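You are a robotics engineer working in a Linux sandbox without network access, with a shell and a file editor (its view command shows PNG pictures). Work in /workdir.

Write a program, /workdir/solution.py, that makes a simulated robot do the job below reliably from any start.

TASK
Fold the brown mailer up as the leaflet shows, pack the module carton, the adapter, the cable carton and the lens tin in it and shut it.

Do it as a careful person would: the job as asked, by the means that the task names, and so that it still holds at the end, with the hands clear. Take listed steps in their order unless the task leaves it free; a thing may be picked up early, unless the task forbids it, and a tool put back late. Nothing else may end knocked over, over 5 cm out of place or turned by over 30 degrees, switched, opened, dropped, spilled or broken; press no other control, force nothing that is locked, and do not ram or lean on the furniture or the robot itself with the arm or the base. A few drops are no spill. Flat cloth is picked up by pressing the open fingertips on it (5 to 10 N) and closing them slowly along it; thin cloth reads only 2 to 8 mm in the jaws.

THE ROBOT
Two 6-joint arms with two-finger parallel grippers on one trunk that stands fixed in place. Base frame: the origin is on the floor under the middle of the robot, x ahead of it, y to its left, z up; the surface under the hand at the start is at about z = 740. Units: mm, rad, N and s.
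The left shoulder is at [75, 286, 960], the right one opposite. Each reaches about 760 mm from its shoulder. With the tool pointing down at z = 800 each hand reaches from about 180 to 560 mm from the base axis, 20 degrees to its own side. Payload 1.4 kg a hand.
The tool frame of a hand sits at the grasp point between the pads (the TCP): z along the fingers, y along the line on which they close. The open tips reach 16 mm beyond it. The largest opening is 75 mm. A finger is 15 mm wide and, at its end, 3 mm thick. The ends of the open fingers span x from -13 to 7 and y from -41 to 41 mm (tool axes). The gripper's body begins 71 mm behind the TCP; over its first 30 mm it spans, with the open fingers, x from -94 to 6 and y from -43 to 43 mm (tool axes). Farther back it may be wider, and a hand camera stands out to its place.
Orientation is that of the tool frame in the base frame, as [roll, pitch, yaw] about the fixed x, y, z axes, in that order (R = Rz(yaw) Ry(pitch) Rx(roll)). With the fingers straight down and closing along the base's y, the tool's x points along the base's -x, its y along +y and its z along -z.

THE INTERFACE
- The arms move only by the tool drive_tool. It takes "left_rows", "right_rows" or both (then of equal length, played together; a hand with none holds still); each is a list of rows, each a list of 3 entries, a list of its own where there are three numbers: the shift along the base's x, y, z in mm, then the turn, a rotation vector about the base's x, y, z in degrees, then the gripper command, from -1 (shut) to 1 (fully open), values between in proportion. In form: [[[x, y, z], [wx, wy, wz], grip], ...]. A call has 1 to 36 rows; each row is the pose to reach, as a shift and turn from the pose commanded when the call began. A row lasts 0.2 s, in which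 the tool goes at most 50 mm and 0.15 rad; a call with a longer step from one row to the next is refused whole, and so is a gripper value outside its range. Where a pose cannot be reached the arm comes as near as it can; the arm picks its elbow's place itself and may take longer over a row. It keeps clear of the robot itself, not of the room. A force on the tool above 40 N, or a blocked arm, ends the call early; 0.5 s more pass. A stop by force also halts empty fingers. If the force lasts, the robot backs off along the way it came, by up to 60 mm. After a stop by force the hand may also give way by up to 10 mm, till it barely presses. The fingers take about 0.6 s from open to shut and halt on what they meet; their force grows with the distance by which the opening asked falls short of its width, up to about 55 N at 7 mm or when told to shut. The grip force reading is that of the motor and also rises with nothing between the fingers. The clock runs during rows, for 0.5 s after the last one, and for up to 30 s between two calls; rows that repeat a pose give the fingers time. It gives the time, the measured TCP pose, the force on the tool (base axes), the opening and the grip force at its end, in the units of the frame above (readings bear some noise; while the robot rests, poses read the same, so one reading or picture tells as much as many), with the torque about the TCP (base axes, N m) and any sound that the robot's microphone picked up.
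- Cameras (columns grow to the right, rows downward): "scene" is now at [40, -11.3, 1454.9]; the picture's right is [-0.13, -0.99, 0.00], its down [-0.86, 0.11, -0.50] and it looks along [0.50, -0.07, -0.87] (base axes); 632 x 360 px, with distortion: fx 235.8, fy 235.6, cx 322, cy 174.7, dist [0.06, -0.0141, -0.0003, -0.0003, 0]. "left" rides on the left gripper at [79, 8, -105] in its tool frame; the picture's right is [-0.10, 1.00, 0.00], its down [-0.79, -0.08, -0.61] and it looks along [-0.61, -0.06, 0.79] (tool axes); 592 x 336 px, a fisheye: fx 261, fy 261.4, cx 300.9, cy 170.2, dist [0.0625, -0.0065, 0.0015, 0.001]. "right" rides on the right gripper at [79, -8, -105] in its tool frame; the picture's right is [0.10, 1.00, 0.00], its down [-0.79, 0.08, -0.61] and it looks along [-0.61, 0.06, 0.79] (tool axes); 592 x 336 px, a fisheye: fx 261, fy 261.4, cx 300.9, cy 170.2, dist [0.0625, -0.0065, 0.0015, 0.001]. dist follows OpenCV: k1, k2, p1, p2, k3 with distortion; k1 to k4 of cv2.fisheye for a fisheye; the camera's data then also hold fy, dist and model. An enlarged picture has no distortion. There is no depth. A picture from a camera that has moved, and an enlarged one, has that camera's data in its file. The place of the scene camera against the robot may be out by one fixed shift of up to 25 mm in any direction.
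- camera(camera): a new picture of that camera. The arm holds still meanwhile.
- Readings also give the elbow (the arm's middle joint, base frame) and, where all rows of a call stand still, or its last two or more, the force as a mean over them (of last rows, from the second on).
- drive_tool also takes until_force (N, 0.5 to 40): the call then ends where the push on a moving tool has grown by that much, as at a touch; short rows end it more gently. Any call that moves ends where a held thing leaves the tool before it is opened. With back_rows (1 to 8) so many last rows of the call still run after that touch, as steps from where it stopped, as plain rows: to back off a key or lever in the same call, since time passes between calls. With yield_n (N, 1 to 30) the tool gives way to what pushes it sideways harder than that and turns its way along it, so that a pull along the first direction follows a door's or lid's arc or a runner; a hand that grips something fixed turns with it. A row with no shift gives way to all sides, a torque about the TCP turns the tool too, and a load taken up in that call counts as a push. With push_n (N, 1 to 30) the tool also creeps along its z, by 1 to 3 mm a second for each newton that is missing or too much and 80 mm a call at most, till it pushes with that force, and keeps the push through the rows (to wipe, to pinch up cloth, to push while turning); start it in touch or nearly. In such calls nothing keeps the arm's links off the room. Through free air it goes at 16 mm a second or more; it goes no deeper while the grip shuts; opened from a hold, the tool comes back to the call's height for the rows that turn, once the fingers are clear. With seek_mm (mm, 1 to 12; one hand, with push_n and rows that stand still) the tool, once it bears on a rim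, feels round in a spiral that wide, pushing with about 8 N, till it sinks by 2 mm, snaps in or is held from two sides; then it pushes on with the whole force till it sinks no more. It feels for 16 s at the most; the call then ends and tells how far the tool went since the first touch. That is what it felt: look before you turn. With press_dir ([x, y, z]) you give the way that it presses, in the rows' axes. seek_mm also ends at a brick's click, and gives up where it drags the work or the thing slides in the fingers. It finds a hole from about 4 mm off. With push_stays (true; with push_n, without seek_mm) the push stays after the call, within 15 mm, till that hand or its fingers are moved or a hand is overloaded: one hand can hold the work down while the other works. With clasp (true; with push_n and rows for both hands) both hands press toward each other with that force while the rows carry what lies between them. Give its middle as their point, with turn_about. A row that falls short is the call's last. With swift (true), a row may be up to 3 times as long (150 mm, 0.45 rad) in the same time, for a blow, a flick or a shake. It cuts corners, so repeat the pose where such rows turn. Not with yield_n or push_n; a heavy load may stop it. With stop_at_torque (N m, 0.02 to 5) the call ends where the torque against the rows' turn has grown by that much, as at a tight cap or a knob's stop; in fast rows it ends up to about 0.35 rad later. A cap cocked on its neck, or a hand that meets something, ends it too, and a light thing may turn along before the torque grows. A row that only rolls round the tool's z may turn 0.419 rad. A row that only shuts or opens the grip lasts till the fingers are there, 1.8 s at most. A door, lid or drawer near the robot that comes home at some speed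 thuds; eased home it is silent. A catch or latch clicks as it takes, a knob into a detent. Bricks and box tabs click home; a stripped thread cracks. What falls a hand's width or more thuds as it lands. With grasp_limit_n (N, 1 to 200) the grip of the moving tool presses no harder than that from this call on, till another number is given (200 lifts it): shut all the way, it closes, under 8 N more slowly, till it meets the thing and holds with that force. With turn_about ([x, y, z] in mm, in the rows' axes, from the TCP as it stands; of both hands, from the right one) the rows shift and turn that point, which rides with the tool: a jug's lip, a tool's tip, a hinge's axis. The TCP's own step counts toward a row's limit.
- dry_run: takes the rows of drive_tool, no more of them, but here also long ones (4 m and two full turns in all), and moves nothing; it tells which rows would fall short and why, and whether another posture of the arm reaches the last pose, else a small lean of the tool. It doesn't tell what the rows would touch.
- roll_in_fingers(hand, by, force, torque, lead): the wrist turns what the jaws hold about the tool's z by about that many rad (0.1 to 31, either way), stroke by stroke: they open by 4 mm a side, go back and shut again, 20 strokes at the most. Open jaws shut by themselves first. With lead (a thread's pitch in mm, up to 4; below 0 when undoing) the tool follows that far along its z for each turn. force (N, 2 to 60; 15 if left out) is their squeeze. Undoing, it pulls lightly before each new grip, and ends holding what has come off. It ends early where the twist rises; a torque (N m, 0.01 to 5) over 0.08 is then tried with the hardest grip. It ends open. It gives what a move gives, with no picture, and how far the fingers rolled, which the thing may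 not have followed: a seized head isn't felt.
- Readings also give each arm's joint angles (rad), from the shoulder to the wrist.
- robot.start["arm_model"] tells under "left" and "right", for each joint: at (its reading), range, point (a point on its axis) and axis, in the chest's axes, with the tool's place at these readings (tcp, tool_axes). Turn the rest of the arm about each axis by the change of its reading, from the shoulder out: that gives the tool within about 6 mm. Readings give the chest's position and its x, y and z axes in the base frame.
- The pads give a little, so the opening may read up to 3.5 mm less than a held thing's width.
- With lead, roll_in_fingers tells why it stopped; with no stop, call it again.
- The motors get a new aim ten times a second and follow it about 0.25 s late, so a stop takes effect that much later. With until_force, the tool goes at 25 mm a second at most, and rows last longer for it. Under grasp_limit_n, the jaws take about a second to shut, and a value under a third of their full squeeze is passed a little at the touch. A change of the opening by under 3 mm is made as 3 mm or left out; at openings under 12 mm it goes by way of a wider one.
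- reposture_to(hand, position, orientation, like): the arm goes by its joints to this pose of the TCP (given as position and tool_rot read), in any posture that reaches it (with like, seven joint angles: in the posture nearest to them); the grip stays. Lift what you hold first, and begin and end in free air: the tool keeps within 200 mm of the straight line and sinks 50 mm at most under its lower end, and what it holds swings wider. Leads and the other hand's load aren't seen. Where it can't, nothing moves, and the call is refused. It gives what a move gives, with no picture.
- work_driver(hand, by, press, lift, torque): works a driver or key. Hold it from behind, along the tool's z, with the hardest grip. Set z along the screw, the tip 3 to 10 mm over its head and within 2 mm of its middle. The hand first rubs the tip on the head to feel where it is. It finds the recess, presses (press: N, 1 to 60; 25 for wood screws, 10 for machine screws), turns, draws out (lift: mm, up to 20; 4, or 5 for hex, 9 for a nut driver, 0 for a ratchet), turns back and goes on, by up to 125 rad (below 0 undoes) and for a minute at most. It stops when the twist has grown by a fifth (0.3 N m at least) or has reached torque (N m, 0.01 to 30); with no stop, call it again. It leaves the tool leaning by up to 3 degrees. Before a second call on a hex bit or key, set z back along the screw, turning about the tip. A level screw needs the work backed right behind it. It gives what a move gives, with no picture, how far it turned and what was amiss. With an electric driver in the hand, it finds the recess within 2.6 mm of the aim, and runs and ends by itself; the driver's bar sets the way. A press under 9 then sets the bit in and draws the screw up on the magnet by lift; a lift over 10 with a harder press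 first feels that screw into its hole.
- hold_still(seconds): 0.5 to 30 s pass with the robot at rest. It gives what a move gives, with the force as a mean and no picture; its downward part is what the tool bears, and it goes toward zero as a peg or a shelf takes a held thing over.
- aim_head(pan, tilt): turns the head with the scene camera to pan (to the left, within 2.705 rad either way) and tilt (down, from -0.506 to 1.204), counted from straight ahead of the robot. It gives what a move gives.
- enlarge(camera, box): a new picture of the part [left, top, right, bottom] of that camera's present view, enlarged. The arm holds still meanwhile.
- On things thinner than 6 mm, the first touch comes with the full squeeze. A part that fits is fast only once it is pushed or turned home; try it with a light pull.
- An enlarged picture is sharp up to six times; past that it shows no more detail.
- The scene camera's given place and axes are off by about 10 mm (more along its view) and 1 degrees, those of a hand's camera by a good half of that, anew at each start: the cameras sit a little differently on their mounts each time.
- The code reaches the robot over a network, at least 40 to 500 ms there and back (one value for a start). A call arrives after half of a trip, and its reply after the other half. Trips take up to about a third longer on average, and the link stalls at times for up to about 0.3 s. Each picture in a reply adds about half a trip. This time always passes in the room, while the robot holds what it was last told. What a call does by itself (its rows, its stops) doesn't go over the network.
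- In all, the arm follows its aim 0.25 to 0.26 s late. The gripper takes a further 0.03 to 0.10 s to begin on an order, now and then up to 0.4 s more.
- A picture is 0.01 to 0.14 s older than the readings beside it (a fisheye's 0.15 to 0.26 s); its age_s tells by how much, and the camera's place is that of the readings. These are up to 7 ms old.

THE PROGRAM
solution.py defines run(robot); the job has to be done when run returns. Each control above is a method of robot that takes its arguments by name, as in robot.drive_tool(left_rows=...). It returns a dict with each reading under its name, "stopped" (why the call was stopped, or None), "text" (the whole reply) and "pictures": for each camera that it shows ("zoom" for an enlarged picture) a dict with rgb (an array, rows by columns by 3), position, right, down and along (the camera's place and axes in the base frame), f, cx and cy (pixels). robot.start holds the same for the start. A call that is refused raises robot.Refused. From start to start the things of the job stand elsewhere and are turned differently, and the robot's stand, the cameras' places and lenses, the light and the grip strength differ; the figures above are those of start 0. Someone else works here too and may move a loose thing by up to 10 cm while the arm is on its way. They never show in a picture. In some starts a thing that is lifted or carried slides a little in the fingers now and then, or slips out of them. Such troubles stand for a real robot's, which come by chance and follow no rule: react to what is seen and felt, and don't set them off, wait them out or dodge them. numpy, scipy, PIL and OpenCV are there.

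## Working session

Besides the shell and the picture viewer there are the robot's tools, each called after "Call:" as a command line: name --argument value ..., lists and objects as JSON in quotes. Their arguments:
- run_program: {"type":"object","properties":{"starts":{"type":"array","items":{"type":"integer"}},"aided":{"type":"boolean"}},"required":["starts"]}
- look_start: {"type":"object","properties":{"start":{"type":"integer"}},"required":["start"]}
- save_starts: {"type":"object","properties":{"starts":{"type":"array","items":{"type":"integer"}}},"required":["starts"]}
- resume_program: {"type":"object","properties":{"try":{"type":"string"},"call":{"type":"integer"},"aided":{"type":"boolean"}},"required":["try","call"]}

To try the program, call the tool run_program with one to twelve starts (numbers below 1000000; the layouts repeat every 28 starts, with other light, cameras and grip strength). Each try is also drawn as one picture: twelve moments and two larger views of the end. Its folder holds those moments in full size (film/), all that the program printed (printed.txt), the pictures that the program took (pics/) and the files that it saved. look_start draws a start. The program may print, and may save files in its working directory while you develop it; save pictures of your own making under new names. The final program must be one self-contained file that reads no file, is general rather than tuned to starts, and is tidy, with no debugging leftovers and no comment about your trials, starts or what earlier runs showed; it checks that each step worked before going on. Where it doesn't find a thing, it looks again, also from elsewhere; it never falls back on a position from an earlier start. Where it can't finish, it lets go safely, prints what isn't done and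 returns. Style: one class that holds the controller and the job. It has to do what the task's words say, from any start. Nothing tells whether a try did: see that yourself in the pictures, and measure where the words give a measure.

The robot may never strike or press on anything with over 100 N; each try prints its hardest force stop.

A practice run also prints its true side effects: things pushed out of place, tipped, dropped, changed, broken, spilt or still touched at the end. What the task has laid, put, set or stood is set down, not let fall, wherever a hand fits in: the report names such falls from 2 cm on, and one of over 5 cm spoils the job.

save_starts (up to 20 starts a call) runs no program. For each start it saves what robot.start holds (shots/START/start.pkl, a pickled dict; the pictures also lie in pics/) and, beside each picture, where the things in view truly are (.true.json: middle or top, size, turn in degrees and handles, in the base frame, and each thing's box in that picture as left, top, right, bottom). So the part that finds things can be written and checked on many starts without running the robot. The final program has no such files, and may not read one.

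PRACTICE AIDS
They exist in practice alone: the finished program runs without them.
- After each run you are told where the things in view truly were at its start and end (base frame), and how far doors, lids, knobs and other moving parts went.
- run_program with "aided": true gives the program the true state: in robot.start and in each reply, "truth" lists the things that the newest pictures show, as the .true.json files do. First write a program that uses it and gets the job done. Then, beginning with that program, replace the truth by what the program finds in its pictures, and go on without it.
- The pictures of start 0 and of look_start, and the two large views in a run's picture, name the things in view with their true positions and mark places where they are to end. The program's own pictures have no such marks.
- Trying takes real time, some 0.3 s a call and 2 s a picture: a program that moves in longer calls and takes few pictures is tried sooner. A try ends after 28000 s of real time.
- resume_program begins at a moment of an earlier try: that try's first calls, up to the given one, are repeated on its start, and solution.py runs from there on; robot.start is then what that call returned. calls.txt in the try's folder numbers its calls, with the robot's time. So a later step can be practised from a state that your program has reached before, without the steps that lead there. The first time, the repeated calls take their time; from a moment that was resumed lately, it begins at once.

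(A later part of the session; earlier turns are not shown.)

Call:
run_program --starts '[106,5031,5011,5027,5023,5049,111,112,113,114,115,116]' --aided true

```text
start 106: the program ran to its end; ended at 936 s after 464 calls; force stops 0; side effects: none; picture: runs/094_start106/film.png
truly, at the start (base frame, mm): brown mailer middle [412.0, -28.0, 741.0], turned -84.0 degrees; module carton middle [461.0, 290.0, 752.0], turned 171.0 degrees; brown mailer inside top [416.0, -28.0, 743.0], turned -84.0 degrees; adapter middle [561.0, 253.0, 749.0], turned -27.0 degrees; cable carton middle [342.0, -373.0, 748.0], turned -92.0 degrees; lens tin middle [613.0, -226.0, 750.0], turned 114.0 degrees; power lead middle [405.0, 407.0, 742.0]; power lead middle [405.0, 502.0, 742.0]; brown mailer right front ear middle [342.0, -157.0, 741.0], turned to -0.0 degrees (shut 90.0, open 0.0); brown mailer front wall middle [327.0, -38.0, 741.0], turned to 0.0 degrees (shut 90.0, open 0.0); brown mailer right outer wall middle [426.0, -155.0, 741.0], turned to -0.0 degrees (shut 90.0, open 0.0); brown mailer right wall top middle [430.0, -187.0, 741.0], turned to 0.0 degrees (shut 90.0, open 0.0); brown mailer right inner wall middle [433.0, -219.0, 741.0], turned to 0.0 degrees (shut 90.0, open 0.0); power plug middle [519.0, 432.0, 746.0], turned -90.0 degrees; power plug middle [519.0, 479.0, 746.0], turned -90.0 degrees; brown mailer right back ear middle [509.0, -138.0, 741.0], turned to 0.0 degrees (shut 90.0, open 0.0)
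truly, at the end (base frame, mm): brown mailer middle [424.0, 2.0, 741.0], turned -88.0 degrees; adapter middle [404.0, 31.0, 752.0], turned 1.0 degrees; lens tin middle [412.0, -37.0, 753.0], turned 112.0 degrees; power lead middle [405.0, 407.0, 742.0]; power lead middle [405.0, 502.0, 742.0]; power plug middle [519.0, 384.0, 746.0], turned -90.0 degrees; power plug middle [519.0, 432.0, 746.0], turned -90.0 degrees; power plug middle [519.0, 479.0, 746.0], turned -90.0 degrees; power plug middle [519.0, 527.0, 746.0], turned -90.0 degrees; brown mailer left wall top middle [421.0, 97.0, 800.0], turned to 90.0 degrees (shut 90.0, open 0.0); power plug middle [519.0, 575.0, 746.0], turned -90.0 degrees; brown mailer right wall top middle [427.0, -93.0, 800.0], turned to 86.7 degrees (shut 90.0, open 0.0); brown mailer left outer wall middle [421.0, 101.0, 771.0], turned to 89.6 degrees (shut 90.0, open 0.0); brown mailer left inner wall middle [422.0, 94.0, 771.0], turned to 90.4 degrees (shut 90.0, open 0.0); brown mailer right outer wall middle [427.0, -96.0, 771.0], turned to 89.5 degrees (shut 90.0, open 0.0); brown mailer left lid wing middle [422.0, 86.0, 776.0], turned to 98.8 degrees (shut 90.0, open 0.0)
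truly, parts that move: brown mailer right front ear turns from 90 (shut) to 0 (open) degrees: -0 at the start, -13.7 to 147.1 on the way, 89.5 at the end; brown mailer front wall turns from 90 (shut) to 0 (open) degrees: 0 at the start, 0 to 141.4 on the way, 89.5 at the end; brown mailer right outer wall turns from 90 (shut) to 0 (open) degrees: -0 at the start, -0 to 90.4 on the way, 89.5 at the end; brown mailer right wall top turns from 90 (shut) to 0 (open) degrees: 0 at the start, 0 to 99.7 on the way, 86.7 at the end; brown mailer right inner wall turns from 90 (shut) to 0 (open) degrees: 0 at the start, -1 to 109.1 on the way, 92.6 at the end; brown mailer right back ear turns from 90 (shut) to 0 (open) degrees: 0 at the start, -7 to 156.4 on the way, 89.5 at the end; brown mailer left inner wall turns from 90 (shut) to 0 (open) degrees: 0 at the start, -0.8 to 108.6 on the way, 90.4 at the end; brown mailer left wall top turns from 90 (shut) to 0 (open) degrees: 0 at the start, 0 to 120.9 on the way, 90 at the end
real time 812 cpu 72

start 5031: the program ran to its end; ended at 1122 s after 542 calls; force stops 0; side effects: none; picture: runs/094_start5031/film.png
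truly, at the start (base frame, mm): brown mailer middle [462.0, -112.0, 741.0], turned -107.0 degrees; module carton middle [519.0, 193.0, 752.0], turned 135.0 degrees; brown mailer inside top [466.0, -113.0, 743.0], turned -107.0 degrees; adapter middle [374.0, 109.0, 749.0], turned -107.0 degrees; cable carton middle [600.0, -405.0, 748.0], turned 180.0 degrees; lens tin middle [423.0, -390.0, 750.0], turned -129.0 degrees; brown mailer right front ear middle [347.0, -202.0, 741.0], turned to -0.0 degrees (shut 90.0, open 0.0); brown mailer right outer wall middle [425.0, -234.0, 741.0], turned to -0.0 degrees (shut 90.0, open 0.0); brown mailer right wall top middle [416.0, -265.0, 741.0], turned to 0.0 degrees (shut 90.0, open 0.0); brown mailer left front ear middle [416.0, 27.0, 741.0], turned to -0.0 degrees (shut 90.0, open 0.0); brown mailer right inner wall middle [406.0, -295.0, 741.0], turned to 0.0 degrees (shut 90.0, open 0.0); brown mailer front wall middle [380.0, -87.0, 741.0], turned to 0.0 degrees (shut 90.0, open 0.0); brown mailer right back ear middle [508.0, -251.0, 741.0], turned to 0.0 degrees (shut 90.0, open 0.0); brown mailer left outer wall middle [499.0, 10.0, 741.0], turned to -0.0 degrees (shut 90.0, open 0.0); brown mailer left wall top middle [508.0, 41.0, 741.0], turned to 0.0 degrees (shut 90.0, open 0.0); brown mailer left inner wall middle [517.0, 72.0, 741.0], turned to 0.0 degrees (shut 90.0, open 0.0)
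truly, at the end (base frame, mm): brown mailer middle [422.0, -3.0, 741.0], turned -92.0 degrees; adapter middle [406.0, 28.0, 752.0], turned -4.0 degrees; cable carton middle [448.0, -41.0, 751.0], turned 178.0 degrees; power lead middle [455.0, 357.0, 742.0]; power lead middle [455.0, 452.0, 742.0]; brown mailer right wall top middle [418.0, -98.0, 800.0], turned to 83.1 degrees (shut 90.0, open 0.0); brown mailer left wall top middle [426.0, 93.0, 799.0], turned to 91.9 degrees (shut 90.0, open 0.0); power plug middle [569.0, 382.0, 746.0], turned -90.0 degrees; power plug middle [569.0, 428.0, 746.0], turned -90.0 degrees; power plug middle [569.0, 333.0, 746.0], turned -90.0 degrees; brown mailer right outer wall middle [418.0, -101.0, 771.0], turned to 89.6 degrees (shut 90.0, open 0.0); power plug middle [569.0, 477.0, 746.0], turned -90.0 degrees; brown mailer left outer wall middle [427.0, 96.0, 771.0], turned to 89.6 degrees (shut 90.0, open 0.0); brown mailer right inner wall middle [418.0, -94.0, 772.0], turned to 96.1 degrees (shut 90.0, open 0.0); brown mailer left inner wall middle [426.0, 89.0, 771.0], turned to 88.5 degrees (shut 90.0, open 0.0); brown mailer right lid wing middle [419.0, -86.0, 776.0], turned to 99.5 degrees (shut 90.0, open 0.0)
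truly, parts that move: brown mailer right front ear turns from 90 (shut) to 0 (open) degrees: -0 at the start, -16.5 to 149.4 on the way, 89.5 at the end; brown mailer right outer wall turns from 90 (shut) to 0 (open) degrees: -0 at the start, -0 to 90.4 on the way, 89.6 at the end; brown mailer right wall top turns from 90 (shut) to 0 (open) degrees: 0 at the start, -0.8 to 113.9 on the way, 83.1 at the end; brown mailer left front ear turns from 90 (shut) to 0 (open) degrees: -0 at the start, -16.5 to 149.5 on the way, 89.5 at the end; brown mailer right inner wall turns from 90 (shut) to 0 (open) degrees: 0 at the start, -0.8 to 108.6 on the way, 96.1 at the end; brown mailer front wall turns from 90 (shut) to 0 (open) degrees: 0 at the start, -0.1 to 142.3 on the way, 89.6 at the end; brown mailer right back ear turns from 90 (shut) to 0 (open) degrees: 0 at the start, -26.6 to 156.5 on the way, 89.5 at the end; brown mailer left outer wall turns from 90 (shut) to 0 (open) degrees: -0 at the start, -0 to 90.5 on the way, 89.6 at the end
real time 940 cpu 91

start 5011: the program ran to its end; ended at 903 s after 434 calls; force stops 0; side effects: none; picture: runs/094_start5011/film.png
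truly, at the start (base frame, mm): brown mailer middle [410.0, -9.0, 741.0], turned -69.0 degrees; module carton middle [495.0, 318.0, 752.0], turned 120.0 degrees; brown mailer inside top [414.0, -7.0, 743.0], turned -69.0 degrees; adapter middle [598.0, 270.0, 749.0], turned -57.0 degrees; cable carton middle [584.0, -378.0, 748.0], turned 13.0 degrees; lens tin middle [455.0, -285.0, 750.0], turned -86.0 degrees; brown mailer right front ear middle [375.0, -151.0, 741.0], turned to -0.0 degrees (shut 90.0, open 0.0); brown mailer right outer wall middle [456.0, -128.0, 741.0], turned to -0.0 degrees (shut 90.0, open 0.0); brown mailer right wall top middle [468.0, -158.0, 741.0], turned to 0.0 degrees (shut 90.0, open 0.0); brown mailer left front ear middle [289.0, 73.0, 741.0], turned to -0.0 degrees (shut 90.0, open 0.0); brown mailer right inner wall middle [479.0, -188.0, 741.0], turned to 0.0 degrees (shut 90.0, open 0.0); brown mailer left outer wall middle [364.0, 110.0, 741.0], turned to -0.0 degrees (shut 90.0, open 0.0); brown mailer left wall top middle [353.0, 141.0, 741.0], turned to 0.0 degrees (shut 90.0, open 0.0); brown mailer front wall middle [331.0, -39.0, 741.0], turned to 0.0 degrees (shut 90.0, open 0.0); brown mailer left inner wall middle [341.0, 170.0, 741.0], turned to 0.0 degrees (shut 90.0, open 0.0); brown mailer left back ear middle [446.0, 133.0, 741.0], turned to 0.0 degrees (shut 90.0, open 0.0)
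truly, at the end (base frame, mm): adapter middle [348.0, 29.0, 752.0], turned -1.0 degrees; lens tin middle [360.0, -38.0, 753.0], turned -79.0 degrees; power lead middle [405.0, 457.0, 742.0]; power lead middle [405.0, 552.0, 742.0]; power plug middle [519.0, 433.0, 746.0], turned -90.0 degrees; power plug middle [519.0, 482.0, 746.0], turned -90.0 degrees; brown mailer left wall top middle [373.0, 94.0, 799.0], turned to 91.6 degrees (shut 90.0, open 0.0); brown mailer right wall top middle [373.0, -96.0, 800.0], turned to 84.3 degrees (shut 90.0, open 0.0); power plug middle [519.0, 528.0, 746.0], turned -90.0 degrees; brown mailer left outer wall middle [373.0, 98.0, 771.0], turned to 89.6 degrees (shut 90.0, open 0.0); brown mailer right front ear middle [341.0, -96.0, 770.0], turned to 89.5 degrees (shut 90.0, open 0.0); brown mailer left inner wall middle [373.0, 91.0, 771.0], turned to 88.9 degrees (shut 90.0, open 0.0); brown mailer left lid wing middle [373.0, 83.0, 776.0], turned to 99.0 degrees (shut 90.0, open 0.0); brown mailer right outer wall middle [373.0, -99.0, 771.0], turned to 89.5 degrees (shut 90.0, open 0.0); brown mailer right inner wall middle [373.0, -92.0, 772.0], turned to 95.0 degrees (shut 90.0, open 0.0); power plug middle [519.0, 577.0, 746.0], turned -90.0 degrees
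truly, parts that move: brown mailer right front ear turns from 90 (shut) to 0 (open) degrees: -0 at the start, -17.4 to 150.9 on the way, 89.5 at the end; brown mailer right outer wall turns from 90 (shut) to 0 (open) degrees: -0 at the start, -0 to 90.5 on the way, 89.5 at the end; brown mailer right wall top turns from 90 (shut) to 0 (open) degrees: 0 at the start, -0.1 to 99.9 on the way, 84.3 at the end; brown mailer left front ear turns from 90 (shut) to 0 (open) degrees: -0 at the start, -17.4 to 147 on the way, 89.5 at the end; brown mailer right inner wall turns from 90 (shut) to 0 (open) degrees: 0 at the start, -0.2 to 98 on the way, 95 at the end; brown mailer left outer wall turns from 90 (shut) to 0 (open) degrees: -0 at the start, -0 to 90.5 on the way, 89.6 at the end; brown mailer left wall top turns from 90 (shut) to 0 (open) degrees: 0 at the start, 0 to 121.3 on the way, 91.6 at the end; brown mailer front wall turns from 90 (shut) to 0 (open) degrees: 0 at the start, -0.1 to 142.6 on the way, 89.2 at the end
real time 761 cpu 71

start 5027: the program ran to its end; ended at 1070 s after 518 calls; force stops 0; side effects: none; picture: runs/094_start5027/film.png
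truly, at the start (base frame, mm): brown mailer middle [453.0, 117.0, 741.0], turned -70.0 degrees; module carton middle [354.0, 468.0, 752.0], turned -14.0 degrees; brown mailer inside top [456.0, 119.0, 743.0], turned -70.0 degrees; adapter middle [657.0, 350.0, 749.0], turned 175.0 degrees; cable carton middle [403.0, -214.0, 748.0], turned 49.0 degrees; lens tin middle [518.0, -149.0, 750.0], turned 109.0 degrees; brown mailer left wall top middle [399.0, 268.0, 741.0], turned to 0.0 degrees (shut 90.0, open 0.0); brown mailer left front ear middle [333.0, 202.0, 741.0], turned to -0.0 degrees (shut 90.0, open 0.0); brown mailer left inner wall middle [388.0, 298.0, 741.0], turned to 0.0 degrees (shut 90.0, open 0.0); brown mailer left outer wall middle [410.0, 237.0, 741.0], turned to -0.0 degrees (shut 90.0, open 0.0); brown mailer left back ear middle [491.0, 258.0, 741.0], turned to 0.0 degrees (shut 90.0, open 0.0); brown mailer right front ear middle [414.0, -24.0, 741.0], turned to -0.0 degrees (shut 90.0, open 0.0); brown mailer front wall middle [372.0, 88.0, 741.0], turned to 0.0 degrees (shut 90.0, open 0.0); brown mailer back wall middle [533.0, 146.0, 741.0], turned to -0.0 degrees (shut 90.0, open 0.0); brown mailer left lid wing middle [576.0, 277.0, 741.0], turned to 0.0 degrees (shut 90.0, open 0.0); brown mailer right outer wall middle [495.0, -3.0, 741.0], turned to -0.0 degrees (shut 90.0, open 0.0)
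truly, at the end (base frame, mm): adapter middle [348.0, 43.0, 752.0], turned -179.0 degrees; power lead middle [405.0, 557.0, 742.0]; brown mailer left wall top middle [367.0, 109.0, 799.0], turned to 93.9 degrees (shut 90.0, open 0.0); brown mailer left outer wall middle [367.0, 113.0, 771.0], turned to 89.6 degrees (shut 90.0, open 0.0); brown mailer right wall top middle [373.0, -81.0, 800.0], turned to 81.6 degrees (shut 90.0, open 0.0); power lead middle [405.0, 652.0, 742.0]; brown mailer left inner wall middle [367.0, 106.0, 771.0], turned to 86.2 degrees (shut 90.0, open 0.0); power plug middle [519.0, 534.0, 746.0], turned -90.0 degrees; brown mailer left lid wing middle [368.0, 98.0, 776.0], turned to 99.2 degrees (shut 90.0, open 0.0); brown mailer right outer wall middle [373.0, -84.0, 771.0], turned to 89.6 degrees (shut 90.0, open 0.0); brown mailer right inner wall middle [372.0, -77.0, 772.0], turned to 97.7 degrees (shut 90.0, open 0.0); brown mailer right lid wing middle [373.0, -69.0, 776.0], turned to 99.2 degrees (shut 90.0, open 0.0); power plug middle [519.0, 582.0, 746.0], turned -90.0 degrees; power plug middle [519.0, 629.0, 746.0], turned -90.0 degrees; brown mailer lid middle [371.0, 14.0, 797.0], turned to 91.5 degrees (shut 90.0, open 0.0); brown mailer front wall middle [313.0, 13.0, 770.0], turned to 89.5 degrees (shut 90.0, open 0.0)
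truly, parts that move: brown mailer left wall top turns from 90 (shut) to 0 (open) degrees: 0 at the start, 0 to 120.7 on the way, 93.9 at the end; brown mailer left front ear turns from 90 (shut) to 0 (open) degrees: -0 at the start, -16.9 to 146 on the way, 89.5 at the end; brown mailer left inner wall turns from 90 (shut) to 0 (open) degrees: 0 at the start, -1.4 to 108.6 on the way, 86.2 at the end; brown mailer left outer wall turns from 90 (shut) to 0 (open) degrees: -0 at the start, -0 to 90.5 on the way, 89.6 at the end; brown mailer left back ear turns from 90 (shut) to 0 (open) degrees: 0 at the start, -29.3 to 156.5 on the way, 89.5 at the end; brown mailer right front ear turns from 90 (shut) to 0 (open) degrees: -0 at the start, -16.9 to 149.4 on the way, 89.5 at the end; brown mailer front wall turns from 90 (shut) to 0 (open) degrees: 0 at the start, -0.1 to 142.4 on the way, 89.5 at the end; brown mailer back wall turns from 90 (shut) to 0 (open) degrees: -0 at the start, -0 to 148.6 on the way, 90.9 at the end
real time 884 cpu 81

start 5023: the program ran to its end; ended at 1007 s after 494 calls; force stops 0; side effects: none; picture: runs/094_start5023/film.png
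truly, at the start (base frame, mm): brown mailer middle [473.0, -18.0, 741.0], turned -66.0 degrees; module carton middle [517.0, 203.0, 752.0], turned 148.0 degrees; brown mailer inside top [477.0, -16.0, 743.0], turned -66.0 degrees; adapter middle [624.0, 375.0, 749.0], turned -36.0 degrees; cable carton middle [542.0, -405.0, 748.0], turned -18.0 degrees; lens tin middle [715.0, -155.0, 750.0], turned -31.0 degrees; power lead middle [455.0, 552.0, 742.0]; power lead middle [455.0, 457.0, 742.0]; power plug middle [569.0, 528.0, 746.0], turned -90.0 degrees; power plug middle [569.0, 482.0, 746.0], turned -90.0 degrees; power plug middle [569.0, 577.0, 746.0], turned -90.0 degrees; power plug middle [569.0, 433.0, 746.0], turned -90.0 degrees; power plug middle [569.0, 625.0, 746.0], turned -90.0 degrees; brown mailer right front ear middle [445.0, -161.0, 741.0], turned to -0.0 degrees (shut 90.0, open 0.0); brown mailer left inner wall middle [394.0, 157.0, 741.0], turned to 0.0 degrees (shut 90.0, open 0.0); brown mailer right inner wall middle [551.0, -192.0, 741.0], turned to 0.0 degrees (shut 90.0, open 0.0)
truly, at the end (base frame, mm): brown mailer middle [424.0, 2.0, 741.0], turned -90.0 degrees; adapter middle [402.0, 32.0, 752.0], turned -1.0 degrees; cable carton middle [448.0, -38.0, 751.0], turned 0.0 degrees; lens tin middle [410.0, -39.0, 753.0], turned -36.0 degrees; power lead middle [455.0, 457.0, 742.0]; power lead middle [455.0, 552.0, 742.0]; brown mailer right wall top middle [423.0, -94.0, 800.0], turned to 80.9 degrees (shut 90.0, open 0.0); brown mailer left wall top middle [424.0, 97.0, 799.0], turned to 93.7 degrees (shut 90.0, open 0.0); power plug middle [569.0, 433.0, 746.0], turned -90.0 degrees; brown mailer right outer wall middle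 [423.0, -97.0, 771.0], turned to 89.6 degrees (shut 90.0, open 0.0); power plug middle [569.0, 482.0, 746.0], turned -90.0 degrees; brown mailer right inner wall middle [423.0, -90.0, 772.0], turned to 98.3 degrees (shut 90.0, open 0.0); brown mailer left outer wall middle [424.0, 100.0, 771.0], turned to 89.6 degrees (shut 90.0, open 0.0); brown mailer right lid wing middle [424.0, -82.0, 776.0], turned to 99.1 degrees (shut 90.0, open 0.0); brown mailer left inner wall middle [424.0, 93.0, 771.0], turned to 86.5 degrees (shut 90.0, open 0.0); power plug middle [569.0, 528.0, 746.0], turned -90.0 degrees
truly, parts that move: brown mailer right front ear turns from 90 (shut) to 0 (open) degrees: -0 at the start, -13.9 to 149 on the way, 89.5 at the end; brown mailer left inner wall turns from 90 (shut) to 0 (open) degrees: 0 at the start, -1.4 to 108.6 on the way, 86.5 at the end; brown mailer right inner wall turns from 90 (shut) to 0 (open) degrees: 0 at the start, -1.6 to 109.7 on the way, 98.3 at the end; brown mailer left wall top turns from 90 (shut) to 0 (open) degrees: 0 at the start, 0 to 115.8 on the way, 93.7 at the end; brown mailer right wall top turns from 90 (shut) to 0 (open) degrees: 0 at the start, -0.1 to 112.5 on the way, 80.9 at the end; brown mailer left outer wall turns from 90 (shut) to 0 (open) degrees: -0 at the start, -0 to 90.5 on the way, 89.6 at the end; brown mailer front wall turns from 90 (shut) to 0 (open) degrees: 0 at the start, -0.1 to 141.5 on the way, 89.5 at the end; brown mailer left back ear turns from 90 (shut) to 0 (open) degrees: 0 at the start, -24.9 to 156.6 on the way, 89.5 at the end
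real time 856 cpu 78

start 5049: the program ran to its end; ended at 992 s after 467 calls; force stops 0; side effects: none; picture: runs/094_start5049/film.png
truly, at the start (base frame, mm): brown mailer middle [463.0, 132.0, 741.0], turned -103.0 degrees; module carton middle [468.0, 423.0, 752.0], turned -69.0 degrees; brown mailer inside top [467.0, 131.0, 743.0], turned -103.0 degrees; adapter middle [640.0, 330.0, 749.0], turned -134.0 degrees; cable carton middle [614.0, -194.0, 748.0], turned -68.0 degrees; lens tin middle [389.0, -272.0, 750.0], turned 19.0 degrees; brown mailer front wall middle [380.0, 151.0, 741.0], turned to 0.0 degrees (shut 90.0, open 0.0); brown mailer left front ear middle [407.0, 267.0, 741.0], turned to -0.0 degrees (shut 90.0, open 0.0); brown mailer right inner wall middle [421.0, -55.0, 741.0], turned to 0.0 degrees (shut 90.0, open 0.0); brown mailer right wall top middle [428.0, -24.0, 741.0], turned to 0.0 degrees (shut 90.0, open 0.0); brown mailer right front ear middle [355.0, 34.0, 741.0], turned to -0.0 degrees (shut 90.0, open 0.0); brown mailer right outer wall middle [435.0, 8.0, 741.0], turned to -0.0 degrees (shut 90.0, open 0.0); brown mailer left outer wall middle [491.0, 257.0, 741.0], turned to -0.0 degrees (shut 90.0, open 0.0); brown mailer left wall top middle [498.0, 288.0, 741.0], turned to 0.0 degrees (shut 90.0, open 0.0); brown mailer left inner wall middle [505.0, 319.0, 741.0], turned to 0.0 degrees (shut 90.0, open 0.0); brown mailer right back ear middle [519.0, -3.0, 741.0], turned to 0.0 degrees (shut 90.0, open 0.0)
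truly, at the end (base frame, mm): adapter middle [404.0, 35.0, 752.0], turned 4.0 degrees; cable carton middle [452.0, -29.0, 751.0], turned 4.0 degrees; power lead middle [455.0, 558.0, 742.0]; brown mailer left wall top middle [419.0, 102.0, 799.0], turned to 93.2 degrees (shut 90.0, open 0.0); brown mailer right wall top middle [427.0, -89.0, 800.0], turned to 82.2 degrees (shut 90.0, open 0.0); brown mailer left outer wall middle [419.0, 105.0, 771.0], turned to 89.6 degrees (shut 90.0, open 0.0); power lead middle [455.0, 653.0, 742.0]; brown mailer right outer wall middle [427.0, -92.0, 771.0], turned to 89.6 degrees (shut 90.0, open 0.0); brown mailer left inner wall middle [419.0, 98.0, 771.0], turned to 87.1 degrees (shut 90.0, open 0.0); brown mailer right inner wall middle [427.0, -85.0, 772.0], turned to 97.0 degrees (shut 90.0, open 0.0); brown mailer left lid wing middle [420.0, 90.0, 776.0], turned to 99.1 degrees (shut 90.0, open 0.0); brown mailer right lid wing middle [427.0, -77.0, 776.0], turned to 99.2 degrees (shut 90.0, open 0.0); power plug middle [569.0, 534.0, 746.0], turned -90.0 degrees; power plug middle [569.0, 582.0, 746.0], turned -90.0 degrees
truly, parts that move: brown mailer front wall turns from 90 (shut) to 0 (open) degrees: 0 at the start, -0.1 to 141.4 on the way, 89.5 at the end; brown mailer left front ear turns from 90 (shut) to 0 (open) degrees: -0 at the start, -13.8 to 149 on the way, 89.5 at the end; brown mailer right inner wall turns from 90 (shut) to 0 (open) degrees: 0 at the start, -1.6 to 109.3 on the way, 97 at the end; brown mailer right wall top turns from 90 (shut) to 0 (open) degrees: 0 at the start, 0 to 113.8 on the way, 82.2 at the end; brown mailer right front ear turns from 90 (shut) to 0 (open) degrees: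 -0 at the start, -13.8 to 148.3 on the way, 89.5 at the end; brown mailer right outer wall turns from 90 (shut) to 0 (open) degrees: -0 at the start, -0 to 90.4 on the way, 89.6 at the end; brown mailer left outer wall turns from 90 (shut) to 0 (open) degrees: -0 at the start, -0 to 90.5 on the way, 89.6 at the end; brown mailer left wall top turns from 90 (shut) to 0 (open) degrees: 0 at the start, 0 to 115 on the way, 93.2 at the end
real time 837 cpu 71

start 111: the program ran to its end; ended at 941 s after 435 calls; force stops 0; side effects: none; picture: runs/094_start111/film.png
truly, at the start (base frame, mm): brown mailer middle [410.0, -9.0, 741.0], turned -69.0 degrees; module carton middle [495.0, 318.0, 752.0], turned 120.0 degrees; brown mailer inside top [414.0, -7.0, 743.0], turned -69.0 degrees; adapter middle [598.0, 270.0, 749.0], turned -57.0 degrees; cable carton middle [584.0, -378.0, 748.0], turned 13.0 degrees; lens tin middle [455.0, -285.0, 750.0], turned -86.0 degrees; brown mailer right front ear middle [375.0, -151.0, 741.0], turned to -0.0 degrees (shut 90.0, open 0.0); brown mailer right wall top middle [468.0, -158.0, 741.0], turned to 0.0 degrees (shut 90.0, open 0.0); brown mailer right outer wall middle [456.0, -128.0, 741.0], turned to -0.0 degrees (shut 90.0, open 0.0); brown mailer right inner wall middle [479.0, -188.0, 741.0], turned to 0.0 degrees (shut 90.0, open 0.0); brown mailer front wall middle [331.0, -39.0, 741.0], turned to 0.0 degrees (shut 90.0, open 0.0); power lead middle [405.0, 457.0, 742.0]; power lead middle [405.0, 552.0, 742.0]; brown mailer right back ear middle [532.0, -90.0, 741.0], turned to 0.0 degrees (shut 90.0, open 0.0); brown mailer back wall middle [490.0, 22.0, 741.0], turned to -0.0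 degrees (shut 90.0, open 0.0); brown mailer left front ear middle [289.0, 73.0, 741.0], turned to -0.0 degrees (shut 90.0, open 0.0)
truly, at the end (base frame, mm): adapter middle [353.0, 30.0, 752.0], turned -1.0 degrees; lens tin middle [363.0, -36.0, 753.0], turned -72.0 degrees; power lead middle [405.0, 457.0, 742.0]; power lead middle [405.0, 552.0, 742.0]; power plug middle [519.0, 433.0, 746.0], turned -90.0 degrees; power plug middle [519.0, 482.0, 746.0], turned -90.0 degrees; brown mailer left wall top middle [376.0, 96.0, 799.0], turned to 90.7 degrees (shut 90.0, open 0.0); power plug middle [519.0, 528.0, 746.0], turned -90.0 degrees; brown mailer right wall top middle [372.0, -95.0, 800.0], turned to 82.8 degrees (shut 90.0, open 0.0); brown mailer left outer wall middle [377.0, 99.0, 771.0], turned to 89.6 degrees (shut 90.0, open 0.0); brown mailer right front ear middle [341.0, -94.0, 769.0], turned to 89.5 degrees (shut 90.0, open 0.0); brown mailer left inner wall middle [376.0, 92.0, 771.0], turned to 89.7 degrees (shut 90.0, open 0.0); brown mailer left lid wing middle [377.0, 84.0, 776.0], turned to 99.1 degrees (shut 90.0, open 0.0); brown mailer right outer wall middle [372.0, -98.0, 771.0], turned to 89.6 degrees (shut 90.0, open 0.0); brown mailer right inner wall middle [372.0, -91.0, 772.0], turned to 96.5 degrees (shut 90.0, open 0.0); power plug middle [519.0, 577.0, 746.0], turned -90.0 degrees
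truly, parts that move: brown mailer right front ear turns from 90 (shut) to 0 (open) degrees: -0 at the start, -14.5 to 147.5 on the way, 89.5 at the end; brown mailer right wall top turns from 90 (shut) to 0 (open) degrees: 0 at the start, -0.1 to 111.4 on the way, 82.8 at the end; brown mailer right outer wall turns from 90 (shut) to 0 (open) degrees: -0 at the start, -0 to 90.5 on the way, 89.6 at the end; brown mailer right inner wall turns from 90 (shut) to 0 (open) degrees: 0 at the start, 0 to 103.8 on the way, 96.5 at the end; brown mailer front wall turns from 90 (shut) to 0 (open) degrees: 0 at the start, 0 to 141.8 on the way, 89.6 at the end; brown mailer right back ear turns from 90 (shut) to 0 (open) degrees: 0 at the start, -6.3 to 154.8 on the way, 89.5 at the end; brown mailer back wall turns from 90 (shut) to 0 (open) degrees: -0 at the start, -0 to 144.8 on the way, 90.9 at the end; brown mailer left front ear turns from 90 (shut) to 0 (open) degrees: -0 at the start, -14.5 to 146.1 on the way, 89.5 at the end
real time 802 cpu 67

start 112: the program ran to its end; ended at 1160 s after 550 calls; force stops 0; side effects: none; picture: runs/094_start112/film.png
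truly, at the start (base frame, mm): brown mailer middle [531.0, -45.0, 741.0], turned 105.0 degrees; module carton middle [432.0, 346.0, 752.0], turned -134.0 degrees; brown mailer inside top [527.0, -46.0, 743.0], turned 105.0 degrees; adapter middle [611.0, 278.0, 749.0], turned -99.0 degrees; cable carton middle [369.0, -280.0, 748.0], turned -149.0 degrees; lens tin middle [402.0, -369.0, 750.0], turned 123.0 degrees; brown mailer tuck flap middle [289.0, -107.0, 741.0], turned to -0.0 degrees (shut 90.0, open 0.0); brown mailer lid middle [367.0, -87.0, 741.0], turned to -0.0 degrees (shut 90.0, open 0.0); brown mailer left lid wing middle [393.0, -192.0, 741.0], turned to 0.0 degrees (shut 90.0, open 0.0); brown mailer right lid wing middle [339.0, 18.0, 741.0], turned to 0.0 degrees (shut 90.0, open 0.0); brown mailer back wall middle [448.0, -66.0, 741.0], turned to -0.0 degrees (shut 90.0, open 0.0); brown mailer left back ear middle [479.0, -182.0, 741.0], turned to 0.0 degrees (shut 90.0, open 0.0); power lead middle [405.0, 507.0, 742.0]; brown mailer right back ear middle [419.0, 50.0, 741.0], turned to 0.0 degrees (shut 90.0, open 0.0); power lead middle [405.0, 602.0, 742.0]; brown mailer left outer wall middle [563.0, -168.0, 741.0], turned to -0.0 degrees (shut 90.0, open 0.0)
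truly, at the end (base frame, mm): adapter middle [357.0, 22.0, 752.0], turned -1.0 degrees; cable carton middle [406.0, -45.0, 751.0], turned 0.0 degrees; lens tin middle [368.0, -47.0, 753.0], turned 107.0 degrees; power lead middle [405.0, 507.0, 742.0]; power lead middle [405.0, 602.0, 742.0]; power plug middle [519.0, 483.0, 746.0], turned -90.0 degrees; brown mailer right wall top middle [379.0, -104.0, 800.0], turned to 81.4 degrees (shut 90.0, open 0.0); power plug middle [519.0, 532.0, 746.0], turned -90.0 degrees; brown mailer right outer wall middle [379.0, -107.0, 771.0], turned to 89.6 degrees (shut 90.0, open 0.0); brown mailer left wall top middle [381.0, 86.0, 799.0], turned to 91.1 degrees (shut 90.0, open 0.0); brown mailer right inner wall middle [379.0, -100.0, 772.0], turned to 97.8 degrees (shut 90.0, open 0.0); brown mailer right lid wing middle [379.0, -93.0, 776.0], turned to 99.2 degrees (shut 90.0, open 0.0); brown mailer left outer wall middle [381.0, 90.0, 771.0], turned to 89.6 degrees (shut 90.0, open 0.0); power plug middle [519.0, 578.0, 746.0], turned -90.0 degrees; brown mailer left inner wall middle [381.0, 83.0, 771.0], turned to 89.2 degrees (shut 90.0, open 0.0); brown mailer left lid wing middle [381.0, 75.0, 776.0], turned to 99.1 degrees (shut 90.0, open 0.0)
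truly, parts that move: brown mailer tuck flap turns from 90 (shut) to 0 (open) degrees: -0 at the start, -0.1 to 116.4 on the way, 88 at the end; brown mailer lid turns from 90 (shut) to 0 (open) degrees: -0 at the start, -8.5 to 91.5 on the way, 91.5 at the end; brown mailer left lid wing turns from 90 (shut) to 0 (open) degrees: 0 at the start, 0 to 172 on the way, 99.1 at the end; brown mailer right lid wing turns from 90 (shut) to 0 (open) degrees: 0 at the start, -1 to 172 on the way, 99.2 at the end; brown mailer back wall turns from 90 (shut) to 0 (open) degrees: -0 at the start, -0.1 to 148.4 on the way, 90.9 at the end; brown mailer left back ear turns from 90 (shut) to 0 (open) degrees: 0 at the start, -28.7 to 157 on the way, 89.5 at the end; brown mailer right back ear turns from 90 (shut) to 0 (open) degrees: 0 at the start, -28.7 to 155.9 on the way, 89.5 at the end; brown mailer left outer wall turns from 90 (shut) to 0 (open) degrees: -0 at the start, -0 to 90.5 on the way, 89.6 at the end
real time 1003 cpu 99

start 113: the program ran to its end; ended at 1341 s after 598 calls; force stops 0; side effects: none; picture: runs/094_start113/film.png
truly, at the start (base frame, mm): brown mailer middle [480.0, -51.0, 741.0], turned 58.0 degrees; module carton middle [521.0, 236.0, 752.0], turned -141.0 degrees; brown mailer inside top [476.0, -49.0, 743.0], turned 58.0 degrees; adapter middle [720.0, 74.0, 749.0], turned 66.0 degrees; cable carton middle [653.0, -279.0, 748.0], turned 140.0 degrees; lens tin middle [410.0, -397.0, 750.0], turned -25.0 degrees; brown mailer lid middle [336.0, 39.0, 741.0], turned to -0.0 degrees (shut 90.0, open 0.0); brown mailer tuck flap middle [268.0, 82.0, 741.0], turned to -0.0 degrees (shut 90.0, open 0.0);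 brown mailer right lid wing middle [393.0, 131.0, 741.0], turned to 0.0 degrees (shut 90.0, open 0.0); brown mailer back wall middle [407.0, -6.0, 741.0], turned to -0.0 degrees (shut 90.0, open 0.0); brown mailer left lid wing middle [278.0, -52.0, 741.0], turned to 0.0 degrees (shut 90.0, open 0.0); brown mailer left back ear middle [345.0, -108.0, 741.0], turned to 0.0 degrees (shut 90.0, open 0.0); brown mailer right back ear middle [472.0, 95.0, 741.0], turned to 0.0 degrees (shut 90.0, open 0.0); brown mailer left inner wall middle [378.0, -213.0, 741.0], turned to 0.0 degrees (shut 90.0, open 0.0); brown mailer left wall top middle [395.0, -186.0, 741.0], turned to 0.0 degrees (shut 90.0, open 0.0); brown mailer left outer wall middle [412.0, -159.0, 741.0], turned to -0.0 degrees (shut 90.0, open 0.0)
truly, at the end (base frame, mm): adapter middle [397.0, 27.0, 752.0], turned -178.0 degrees; cable carton middle [448.0, -37.0, 751.0], turned -178.0 degrees; power lead middle [455.0, 407.0, 742.0]; power lead middle [455.0, 502.0, 742.0]; brown mailer right wall top middle [423.0, -98.0, 800.0], turned to 80.8 degrees (shut 90.0, open 0.0); brown mailer left wall top middle [416.0, 92.0, 799.0], turned to 93.4 degrees (shut 90.0, open 0.0); brown mailer right outer wall middle [423.0, -101.0, 771.0], turned to 89.6 degrees (shut 90.0, open 0.0); power plug middle [569.0, 383.0, 746.0], turned -90.0 degrees; power plug middle [569.0, 432.0, 746.0], turned -90.0 degrees; brown mailer right inner wall middle [423.0, -94.0, 772.0], turned to 98.4 degrees (shut 90.0, open 0.0); power plug middle [569.0, 478.0, 746.0], turned -90.0 degrees; brown mailer right lid wing middle [423.0, -86.0, 776.0], turned to 99.7 degrees (shut 90.0, open 0.0); brown mailer left outer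 wall middle [416.0, 96.0, 771.0], turned to 89.6 degrees (shut 90.0, open 0.0); brown mailer left inner wall middle [416.0, 89.0, 771.0], turned to 86.8 degrees (shut 90.0, open 0.0); power plug middle [569.0, 527.0, 746.0], turned -90.0 degrees; brown mailer left lid wing middle [417.0, 81.0, 776.0], turned to 99.6 degrees (shut 90.0, open 0.0)
truly, parts that move: brown mailer lid turns from 90 (shut) to 0 (open) degrees: -0 at the start, -8.5 to 91.4 on the way, 91.4 at the end; brown mailer tuck flap turns from 90 (shut) to 0 (open) degrees: -0 at the start, -0 to 115.5 on the way, 88.1 at the end; brown mailer right lid wing turns from 90 (shut) to 0 (open) degrees: 0 at the start, -0.9 to 172 on the way, 99.7 at the end; brown mailer back wall turns from 90 (shut) to 0 (open) degrees: -0 at the start, -0 to 148.3 on the way, 91 at the end; brown mailer left lid wing turns from 90 (shut) to 0 (open) degrees: 0 at the start, -0.3 to 172 on the way, 99.6 at the end; brown mailer left back ear turns from 90 (shut) to 0 (open) degrees: 0 at the start, -27.9 to 156 on the way, 89.5 at the end; brown mailer right back ear turns from 90 (shut) to 0 (open) degrees: 0 at the start, -27.9 to 157.8 on the way, 89.5 at the end; brown mailer left inner wall turns from 90 (shut) to 0 (open) degrees: 0 at the start, -0.9 to 98.7 on the way, 86.8 at the end
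real time 1086 cpu 111

start 114: the program ran to its end; ended at 1023 s after 473 calls; force stops 0; side effects: none; picture: runs/094_start114/film.png
truly, at the start (base frame, mm): brown mailer middle [387.0, 106.0, 741.0], turned -92.0 degrees; module carton middle [273.0, 311.0, 752.0], turned 36.0 degrees; brown mailer inside top [391.0, 106.0, 743.0], turned -92.0 degrees; adapter middle [570.0, 326.0, 749.0], turned 91.0 degrees; cable carton middle [593.0, -310.0, 748.0], turned 123.0 degrees; lens tin middle [362.0, -304.0, 750.0], turned 119.0 degrees; brown mailer right inner wall middle [379.0, -86.0, 741.0], turned to 0.0 degrees (shut 90.0, open 0.0); brown mailer right wall top middle [380.0, -54.0, 741.0], turned to 0.0 degrees (shut 90.0, open 0.0); brown mailer left outer wall middle [392.0, 233.0, 741.0], turned to -0.0 degrees (shut 90.0, open 0.0); brown mailer left front ear middle [308.0, 229.0, 741.0], turned to -0.0 degrees (shut 90.0, open 0.0); brown mailer right front ear middle [298.0, -10.0, 741.0], turned to -0.0 degrees (shut 90.0, open 0.0); brown mailer front wall middle [302.0, 109.0, 741.0], turned to 0.0 degrees (shut 90.0, open 0.0); brown mailer right outer wall middle [382.0, -22.0, 741.0], turned to -0.0 degrees (shut 90.0, open 0.0); brown mailer left wall top middle [394.0, 266.0, 741.0], turned to 0.0 degrees (shut 90.0, open 0.0); brown mailer left back ear middle [476.0, 222.0, 741.0], turned to 0.0 degrees (shut 90.0, open 0.0); brown mailer left inner wall middle [395.0, 297.0, 741.0], turned to 0.0 degrees (shut 90.0, open 0.0)
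truly, at the end (base frame, mm): adapter middle [386.0, 42.0, 752.0], turned 3.0 degrees; power lead middle [355.0, 557.0, 742.0]; power plug middle [469.0, 533.0, 746.0], turned -90.0 degrees; power lead middle [355.0, 652.0, 742.0]; power plug middle [469.0, 582.0, 746.0], turned -90.0 degrees; brown mailer left wall top middle [404.0, 108.0, 800.0], turned to 89.5 degrees (shut 90.0, open 0.0); power plug middle [469.0, 628.0, 746.0], turned -90.0 degrees; brown mailer left outer wall middle [404.0, 111.0, 771.0], turned to 89.6 degrees (shut 90.0, open 0.0); brown mailer right wall top middle [416.0, -82.0, 800.0], turned to 83.2 degrees (shut 90.0, open 0.0); brown mailer left inner wall middle [404.0, 105.0, 771.0], turned to 90.9 degrees (shut 90.0, open 0.0); brown mailer left lid wing middle [405.0, 96.0, 776.0], turned to 99.3 degrees (shut 90.0, open 0.0); brown mailer right outer wall middle [416.0, -85.0, 771.0], turned to 89.6 degrees (shut 90.0, open 0.0); brown mailer right inner wall middle [416.0, -78.0, 772.0], turned to 96.1 degrees (shut 90.0, open 0.0); brown mailer right lid wing middle [416.0, -70.0, 776.0], turned to 99.4 degrees (shut 90.0, open 0.0); power plug middle [469.0, 677.0, 746.0], turned -90.0 degrees; power plug middle [469.0, 725.0, 746.0], turned -90.0 degrees
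truly, parts that move: brown mailer right inner wall turns from 90 (shut) to 0 (open) degrees: 0 at the start, -1.7 to 109 on the way, 96.1 at the end; brown mailer right wall top turns from 90 (shut) to 0 (open) degrees: 0 at the start, 0 to 112.1 on the way, 83.2 at the end; brown mailer left outer wall turns from 90 (shut) to 0 (open) degrees: -0 at the start, -0 to 90.5 on the way, 89.6 at the end; brown mailer left front ear turns from 90 (shut) to 0 (open) degrees: -0 at the start, -17.8 to 146.7 on the way, 89.5 at the end; brown mailer right front ear turns from 90 (shut) to 0 (open) degrees: -0 at the start, -17.8 to 148.5 on the way, 89.5 at the end; brown mailer front wall turns from 90 (shut) to 0 (open) degrees: 0 at the start, 0 to 142.7 on the way, 89.5 at the end; brown mailer right outer wall turns from 90 (shut) to 0 (open) degrees: -0 at the start, -0 to 90.4 on the way, 89.6 at the end; brown mailer left wall top turns from 90 (shut) to 0 (open) degrees: 0 at the start, 0 to 112.3 on the way, 89.5 at the end
real time 876 cpu 73

start 115: the program ran to its end; ended at 1166 s after 563 calls; force stops 0; side effects: none; picture: runs/094_start115/film.png
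truly, at the start (base frame, mm): brown mailer middle [529.0, 52.0, 741.0], turned 124.0 degrees; module carton middle [658.0, 346.0, 752.0], turned -87.0 degrees; brown mailer inside top [526.0, 49.0, 743.0], turned 124.0 degrees; adapter middle [515.0, 348.0, 749.0], turned 177.0 degrees; cable carton middle [536.0, -235.0, 748.0], turned -141.0 degrees; lens tin middle [376.0, -201.0, 750.0], turned 117.0 degrees; brown mailer tuck flap middle [322.0, -87.0, 741.0], turned to -0.0 degrees (shut 90.0, open 0.0); brown mailer lid middle [388.0, -43.0, 741.0], turned to -0.0 degrees (shut 90.0, open 0.0); brown mailer left lid wing middle [448.0, -133.0, 741.0], turned to 0.0 degrees (shut 90.0, open 0.0); brown mailer right lid wing middle [327.0, 47.0, 741.0], turned to 0.0 degrees (shut 90.0, open 0.0); power lead middle [455.0, 557.0, 742.0]; brown mailer back wall middle [458.0, 4.0, 741.0], turned to -0.0 degrees (shut 90.0, open 0.0); power lead middle [455.0, 652.0, 742.0]; brown mailer left back ear middle [526.0, -95.0, 741.0], turned to 0.0 degrees (shut 90.0, open 0.0); brown mailer right back ear middle [393.0, 104.0, 741.0], turned to 0.0 degrees (shut 90.0, open 0.0); power plug middle [569.0, 582.0, 746.0], turned -90.0 degrees
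truly, at the end (base frame, mm): brown mailer middle [417.0, 8.0, 741.0], turned -89.0 degrees; adapter middle [397.0, 38.0, 752.0], turned -180.0 degrees; power lead middle [455.0, 557.0, 742.0]; brown mailer left wall top middle [415.0, 103.0, 800.0], turned to 88.3 degrees (shut 90.0, open 0.0); brown mailer right wall top middle [420.0, -88.0, 800.0], turned to 81.9 degrees (shut 90.0, open 0.0); brown mailer left outer wall middle [415.0, 106.0, 771.0], turned to 89.5 degrees (shut 90.0, open 0.0); brown mailer right outer wall middle [420.0, -91.0, 771.0], turned to 89.6 degrees (shut 90.0, open 0.0); brown mailer left inner wall middle [415.0, 99.0, 771.0], turned to 91.0 degrees (shut 90.0, open 0.0); power lead middle [455.0, 652.0, 742.0]; brown mailer right inner wall middle [419.0, -84.0, 772.0], turned to 97.3 degrees (shut 90.0, open 0.0); brown mailer left lid wing middle [416.0, 91.0, 776.0], turned to 99.1 degrees (shut 90.0, open 0.0); brown mailer right lid wing middle [420.0, -76.0, 776.0], turned to 99.3 degrees (shut 90.0, open 0.0); power plug middle [569.0, 533.0, 746.0], turned -90.0 degrees; power plug middle [569.0, 582.0, 746.0], turned -90.0 degrees
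truly, parts that move: brown mailer tuck flap turns from 90 (shut) to 0 (open) degrees: -0 at the start, -0.1 to 116.4 on the way, 88 at the end; brown mailer lid turns from 90 (shut) to 0 (open) degrees: -0 at the start, -8.4 to 91.5 on the way, 91.5 at the end; brown mailer left lid wing turns from 90 (shut) to 0 (open) degrees: 0 at the start, -0.5 to 172 on the way, 99.1 at the end; brown mailer right lid wing turns from 90 (shut) to 0 (open) degrees: 0 at the start, -0.8 to 172 on the way, 99.3 at the end; brown mailer back wall turns from 90 (shut) to 0 (open) degrees: -0 at the start, -0.1 to 147.2 on the way, 90.9 at the end; brown mailer left back ear turns from 90 (shut) to 0 (open) degrees: 0 at the start, -26.1 to 156.3 on the way, 89.5 at the end; brown mailer right back ear turns from 90 (shut) to 0 (open) degrees: 0 at the start, -26.1 to 154.9 on the way, 89.5 at the end; brown mailer right inner wall turns from 90 (shut) to 0 (open) degrees: 0 at the start, 0 to 109.9 on the way, 97.3 at the end
real time 1005 cpu 96

start 116: the program ran to its end; ended at 1056 s after 460 calls; force stops 0; side effects: none; picture: runs/094_start116/film.png
truly, at the start (base frame, mm): brown mailer middle [469.0, -13.0, 741.0], turned -95.0 degrees; module carton middle [560.0, 412.0, 752.0], turned -91.0 degrees; brown mailer inside top [473.0, -14.0, 743.0], turned -95.0 degrees; adapter middle [460.0, 298.0, 749.0], turned -128.0 degrees; cable carton middle [516.0, -382.0, 748.0], turned 75.0 degrees; lens tin middle [606.0, -278.0, 750.0], turned -121.0 degrees; brown mailer right front ear middle [374.0, -125.0, 741.0], turned to -0.0 degrees (shut 90.0, open 0.0); brown mailer left front ear middle [395.0, 114.0, 741.0], turned to -0.0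 degrees (shut 90.0, open 0.0); brown mailer front wall middle [384.0, -6.0, 741.0], turned to 0.0 degrees (shut 90.0, open 0.0); brown mailer right outer wall middle [457.0, -140.0, 741.0], turned to -0.0 degrees (shut 90.0, open 0.0); brown mailer right wall top middle [454.0, -172.0, 741.0], turned to 0.0 degrees (shut 90.0, open 0.0); brown mailer right inner wall middle [452.0, -204.0, 741.0], turned to 0.0 degrees (shut 90.0, open 0.0); brown mailer left outer wall middle [480.0, 114.0, 741.0], turned to -0.0 degrees (shut 90.0, open 0.0); brown mailer left wall top middle [483.0, 146.0, 741.0], turned to 0.0 degrees (shut 90.0, open 0.0); brown mailer left inner wall middle [486.0, 178.0, 741.0], turned to 0.0 degrees (shut 90.0, open 0.0); brown mailer right back ear middle [542.0, -140.0, 741.0], turned to 0.0 degrees (shut 90.0, open 0.0)
truly, at the end (base frame, mm): brown mailer middle [429.0, -5.0, 741.0], turned -87.0 degrees; adapter middle [407.0, 25.0, 752.0], turned 2.0 degrees; lens tin middle [415.0, -44.0, 753.0], turned -111.0 degrees; power lead middle [455.0, 508.0, 742.0]; power lead middle [455.0, 603.0, 742.0]; brown mailer right wall top middle [433.0, -100.0, 800.0], turned to 84.1 degrees (shut 90.0, open 0.0); brown mailer left wall top middle [424.0, 90.0, 799.0], turned to 91.9 degrees (shut 90.0, open 0.0); brown mailer right outer wall middle [433.0, -103.0, 771.0], turned to 89.5 degrees (shut 90.0, open 0.0); power plug middle [569.0, 484.0, 746.0], turned -90.0 degrees; brown mailer left outer wall middle [424.0, 93.0, 771.0], turned to 89.6 degrees (shut 90.0, open 0.0); brown mailer right inner wall middle [433.0, -96.0, 772.0], turned to 95.1 degrees (shut 90.0, open 0.0); brown mailer right lid wing middle [433.0, -88.0, 776.0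], turned to 99.5 degrees (shut 90.0, open 0.0); brown mailer left inner wall middle [425.0, 87.0, 771.0], turned to 88.4 degrees (shut 90.0, open 0.0); brown mailer left lid wing middle [426.0, 78.0, 776.0], turned to 99.3 degrees (shut 90.0, open 0.0); power plug middle [569.0, 532.0, 746.0], turned -90.0 degrees; power plug middle [569.0, 579.0, 746.0], turned -90.0 degrees
truly, parts that move: brown mailer right front ear turns from 90 (shut) to 0 (open) degrees: -0 at the start, -18.1 to 148.1 on the way, 89.5 at the end; brown mailer left front ear turns from 90 (shut) to 0 (open) degrees: -0 at the start, -18.1 to 148 on the way, 89.5 at the end; brown mailer front wall turns from 90 (shut) to 0 (open) degrees: 0 at the start, 0 to 142.9 on the way, 89.5 at the end; brown mailer right outer wall turns from 90 (shut) to 0 (open) degrees: -0 at the start, -0 to 90.4 on the way, 89.5 at the end; brown mailer right wall top turns from 90 (shut) to 0 (open) degrees: 0 at the start, 0 to 114.2 on the way, 84.1 at the end; brown mailer right inner wall turns from 90 (shut) to 0 (open) degrees: 0 at the start, -1.6 to 109.5 on the way, 95.1 at the end; brown mailer left outer wall turns from 90 (shut) to 0 (open) degrees: -0 at the start, -0 to 90.5 on the way, 89.6 at the end; brown mailer left wall top turns from 90 (shut) to 0 (open) degrees: 0 at the start, 0 to 114.2 on the way, 91.9 at the end
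real time 908 cpu 73
```

```bash
cd /workdir; for d in runs/094_start*; do echo "== ${d##*start}: $(grep -v '^\[' $d/notes.txt | grep -v MARK | cut -c1-110 | tr '\n' '|') $(grep -c -E 'STOP|SWAY|SLACK' $d/notes.txt) $(grep -c thud $d/notes.txt)"; done; ls runs | tail -20 | head -10
```

```text
== 106: raising the front wall: the right hand has missed the card|The mailer is folded, packed and shut.| 0 0
== 111: The mailer is folded, packed and shut.| 0 0
== 112: The mailer is folded, packed and shut.| 0 0
== 113: The mailer is folded, packed and shut.| 0 0
== 114: The mailer is folded, packed and shut.| 0 0
== 115: The mailer is folded, packed and shut.| 0 0
== 116: The mailer is folded, packed and shut.| 0 0
== 5011: The mailer is folded, packed and shut.| 0 0
== 5023: The mailer is folded, packed and shut.| 0 0
== 5027: The mailer is folded, packed and shut.| 0 0
== 5031: rolling the right wall: the card slips off the right hand|shutting the lid: the tuck flap has sprung back|The mailer is folded, packed and shut.| 0 0
== 5049: The mailer is folded, packed and shut.| 0 0
090_start104
090_start105
090_start106
090_start107
090_start108
090_start109
090_start110
090_start123
094_start106
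094_start111
```

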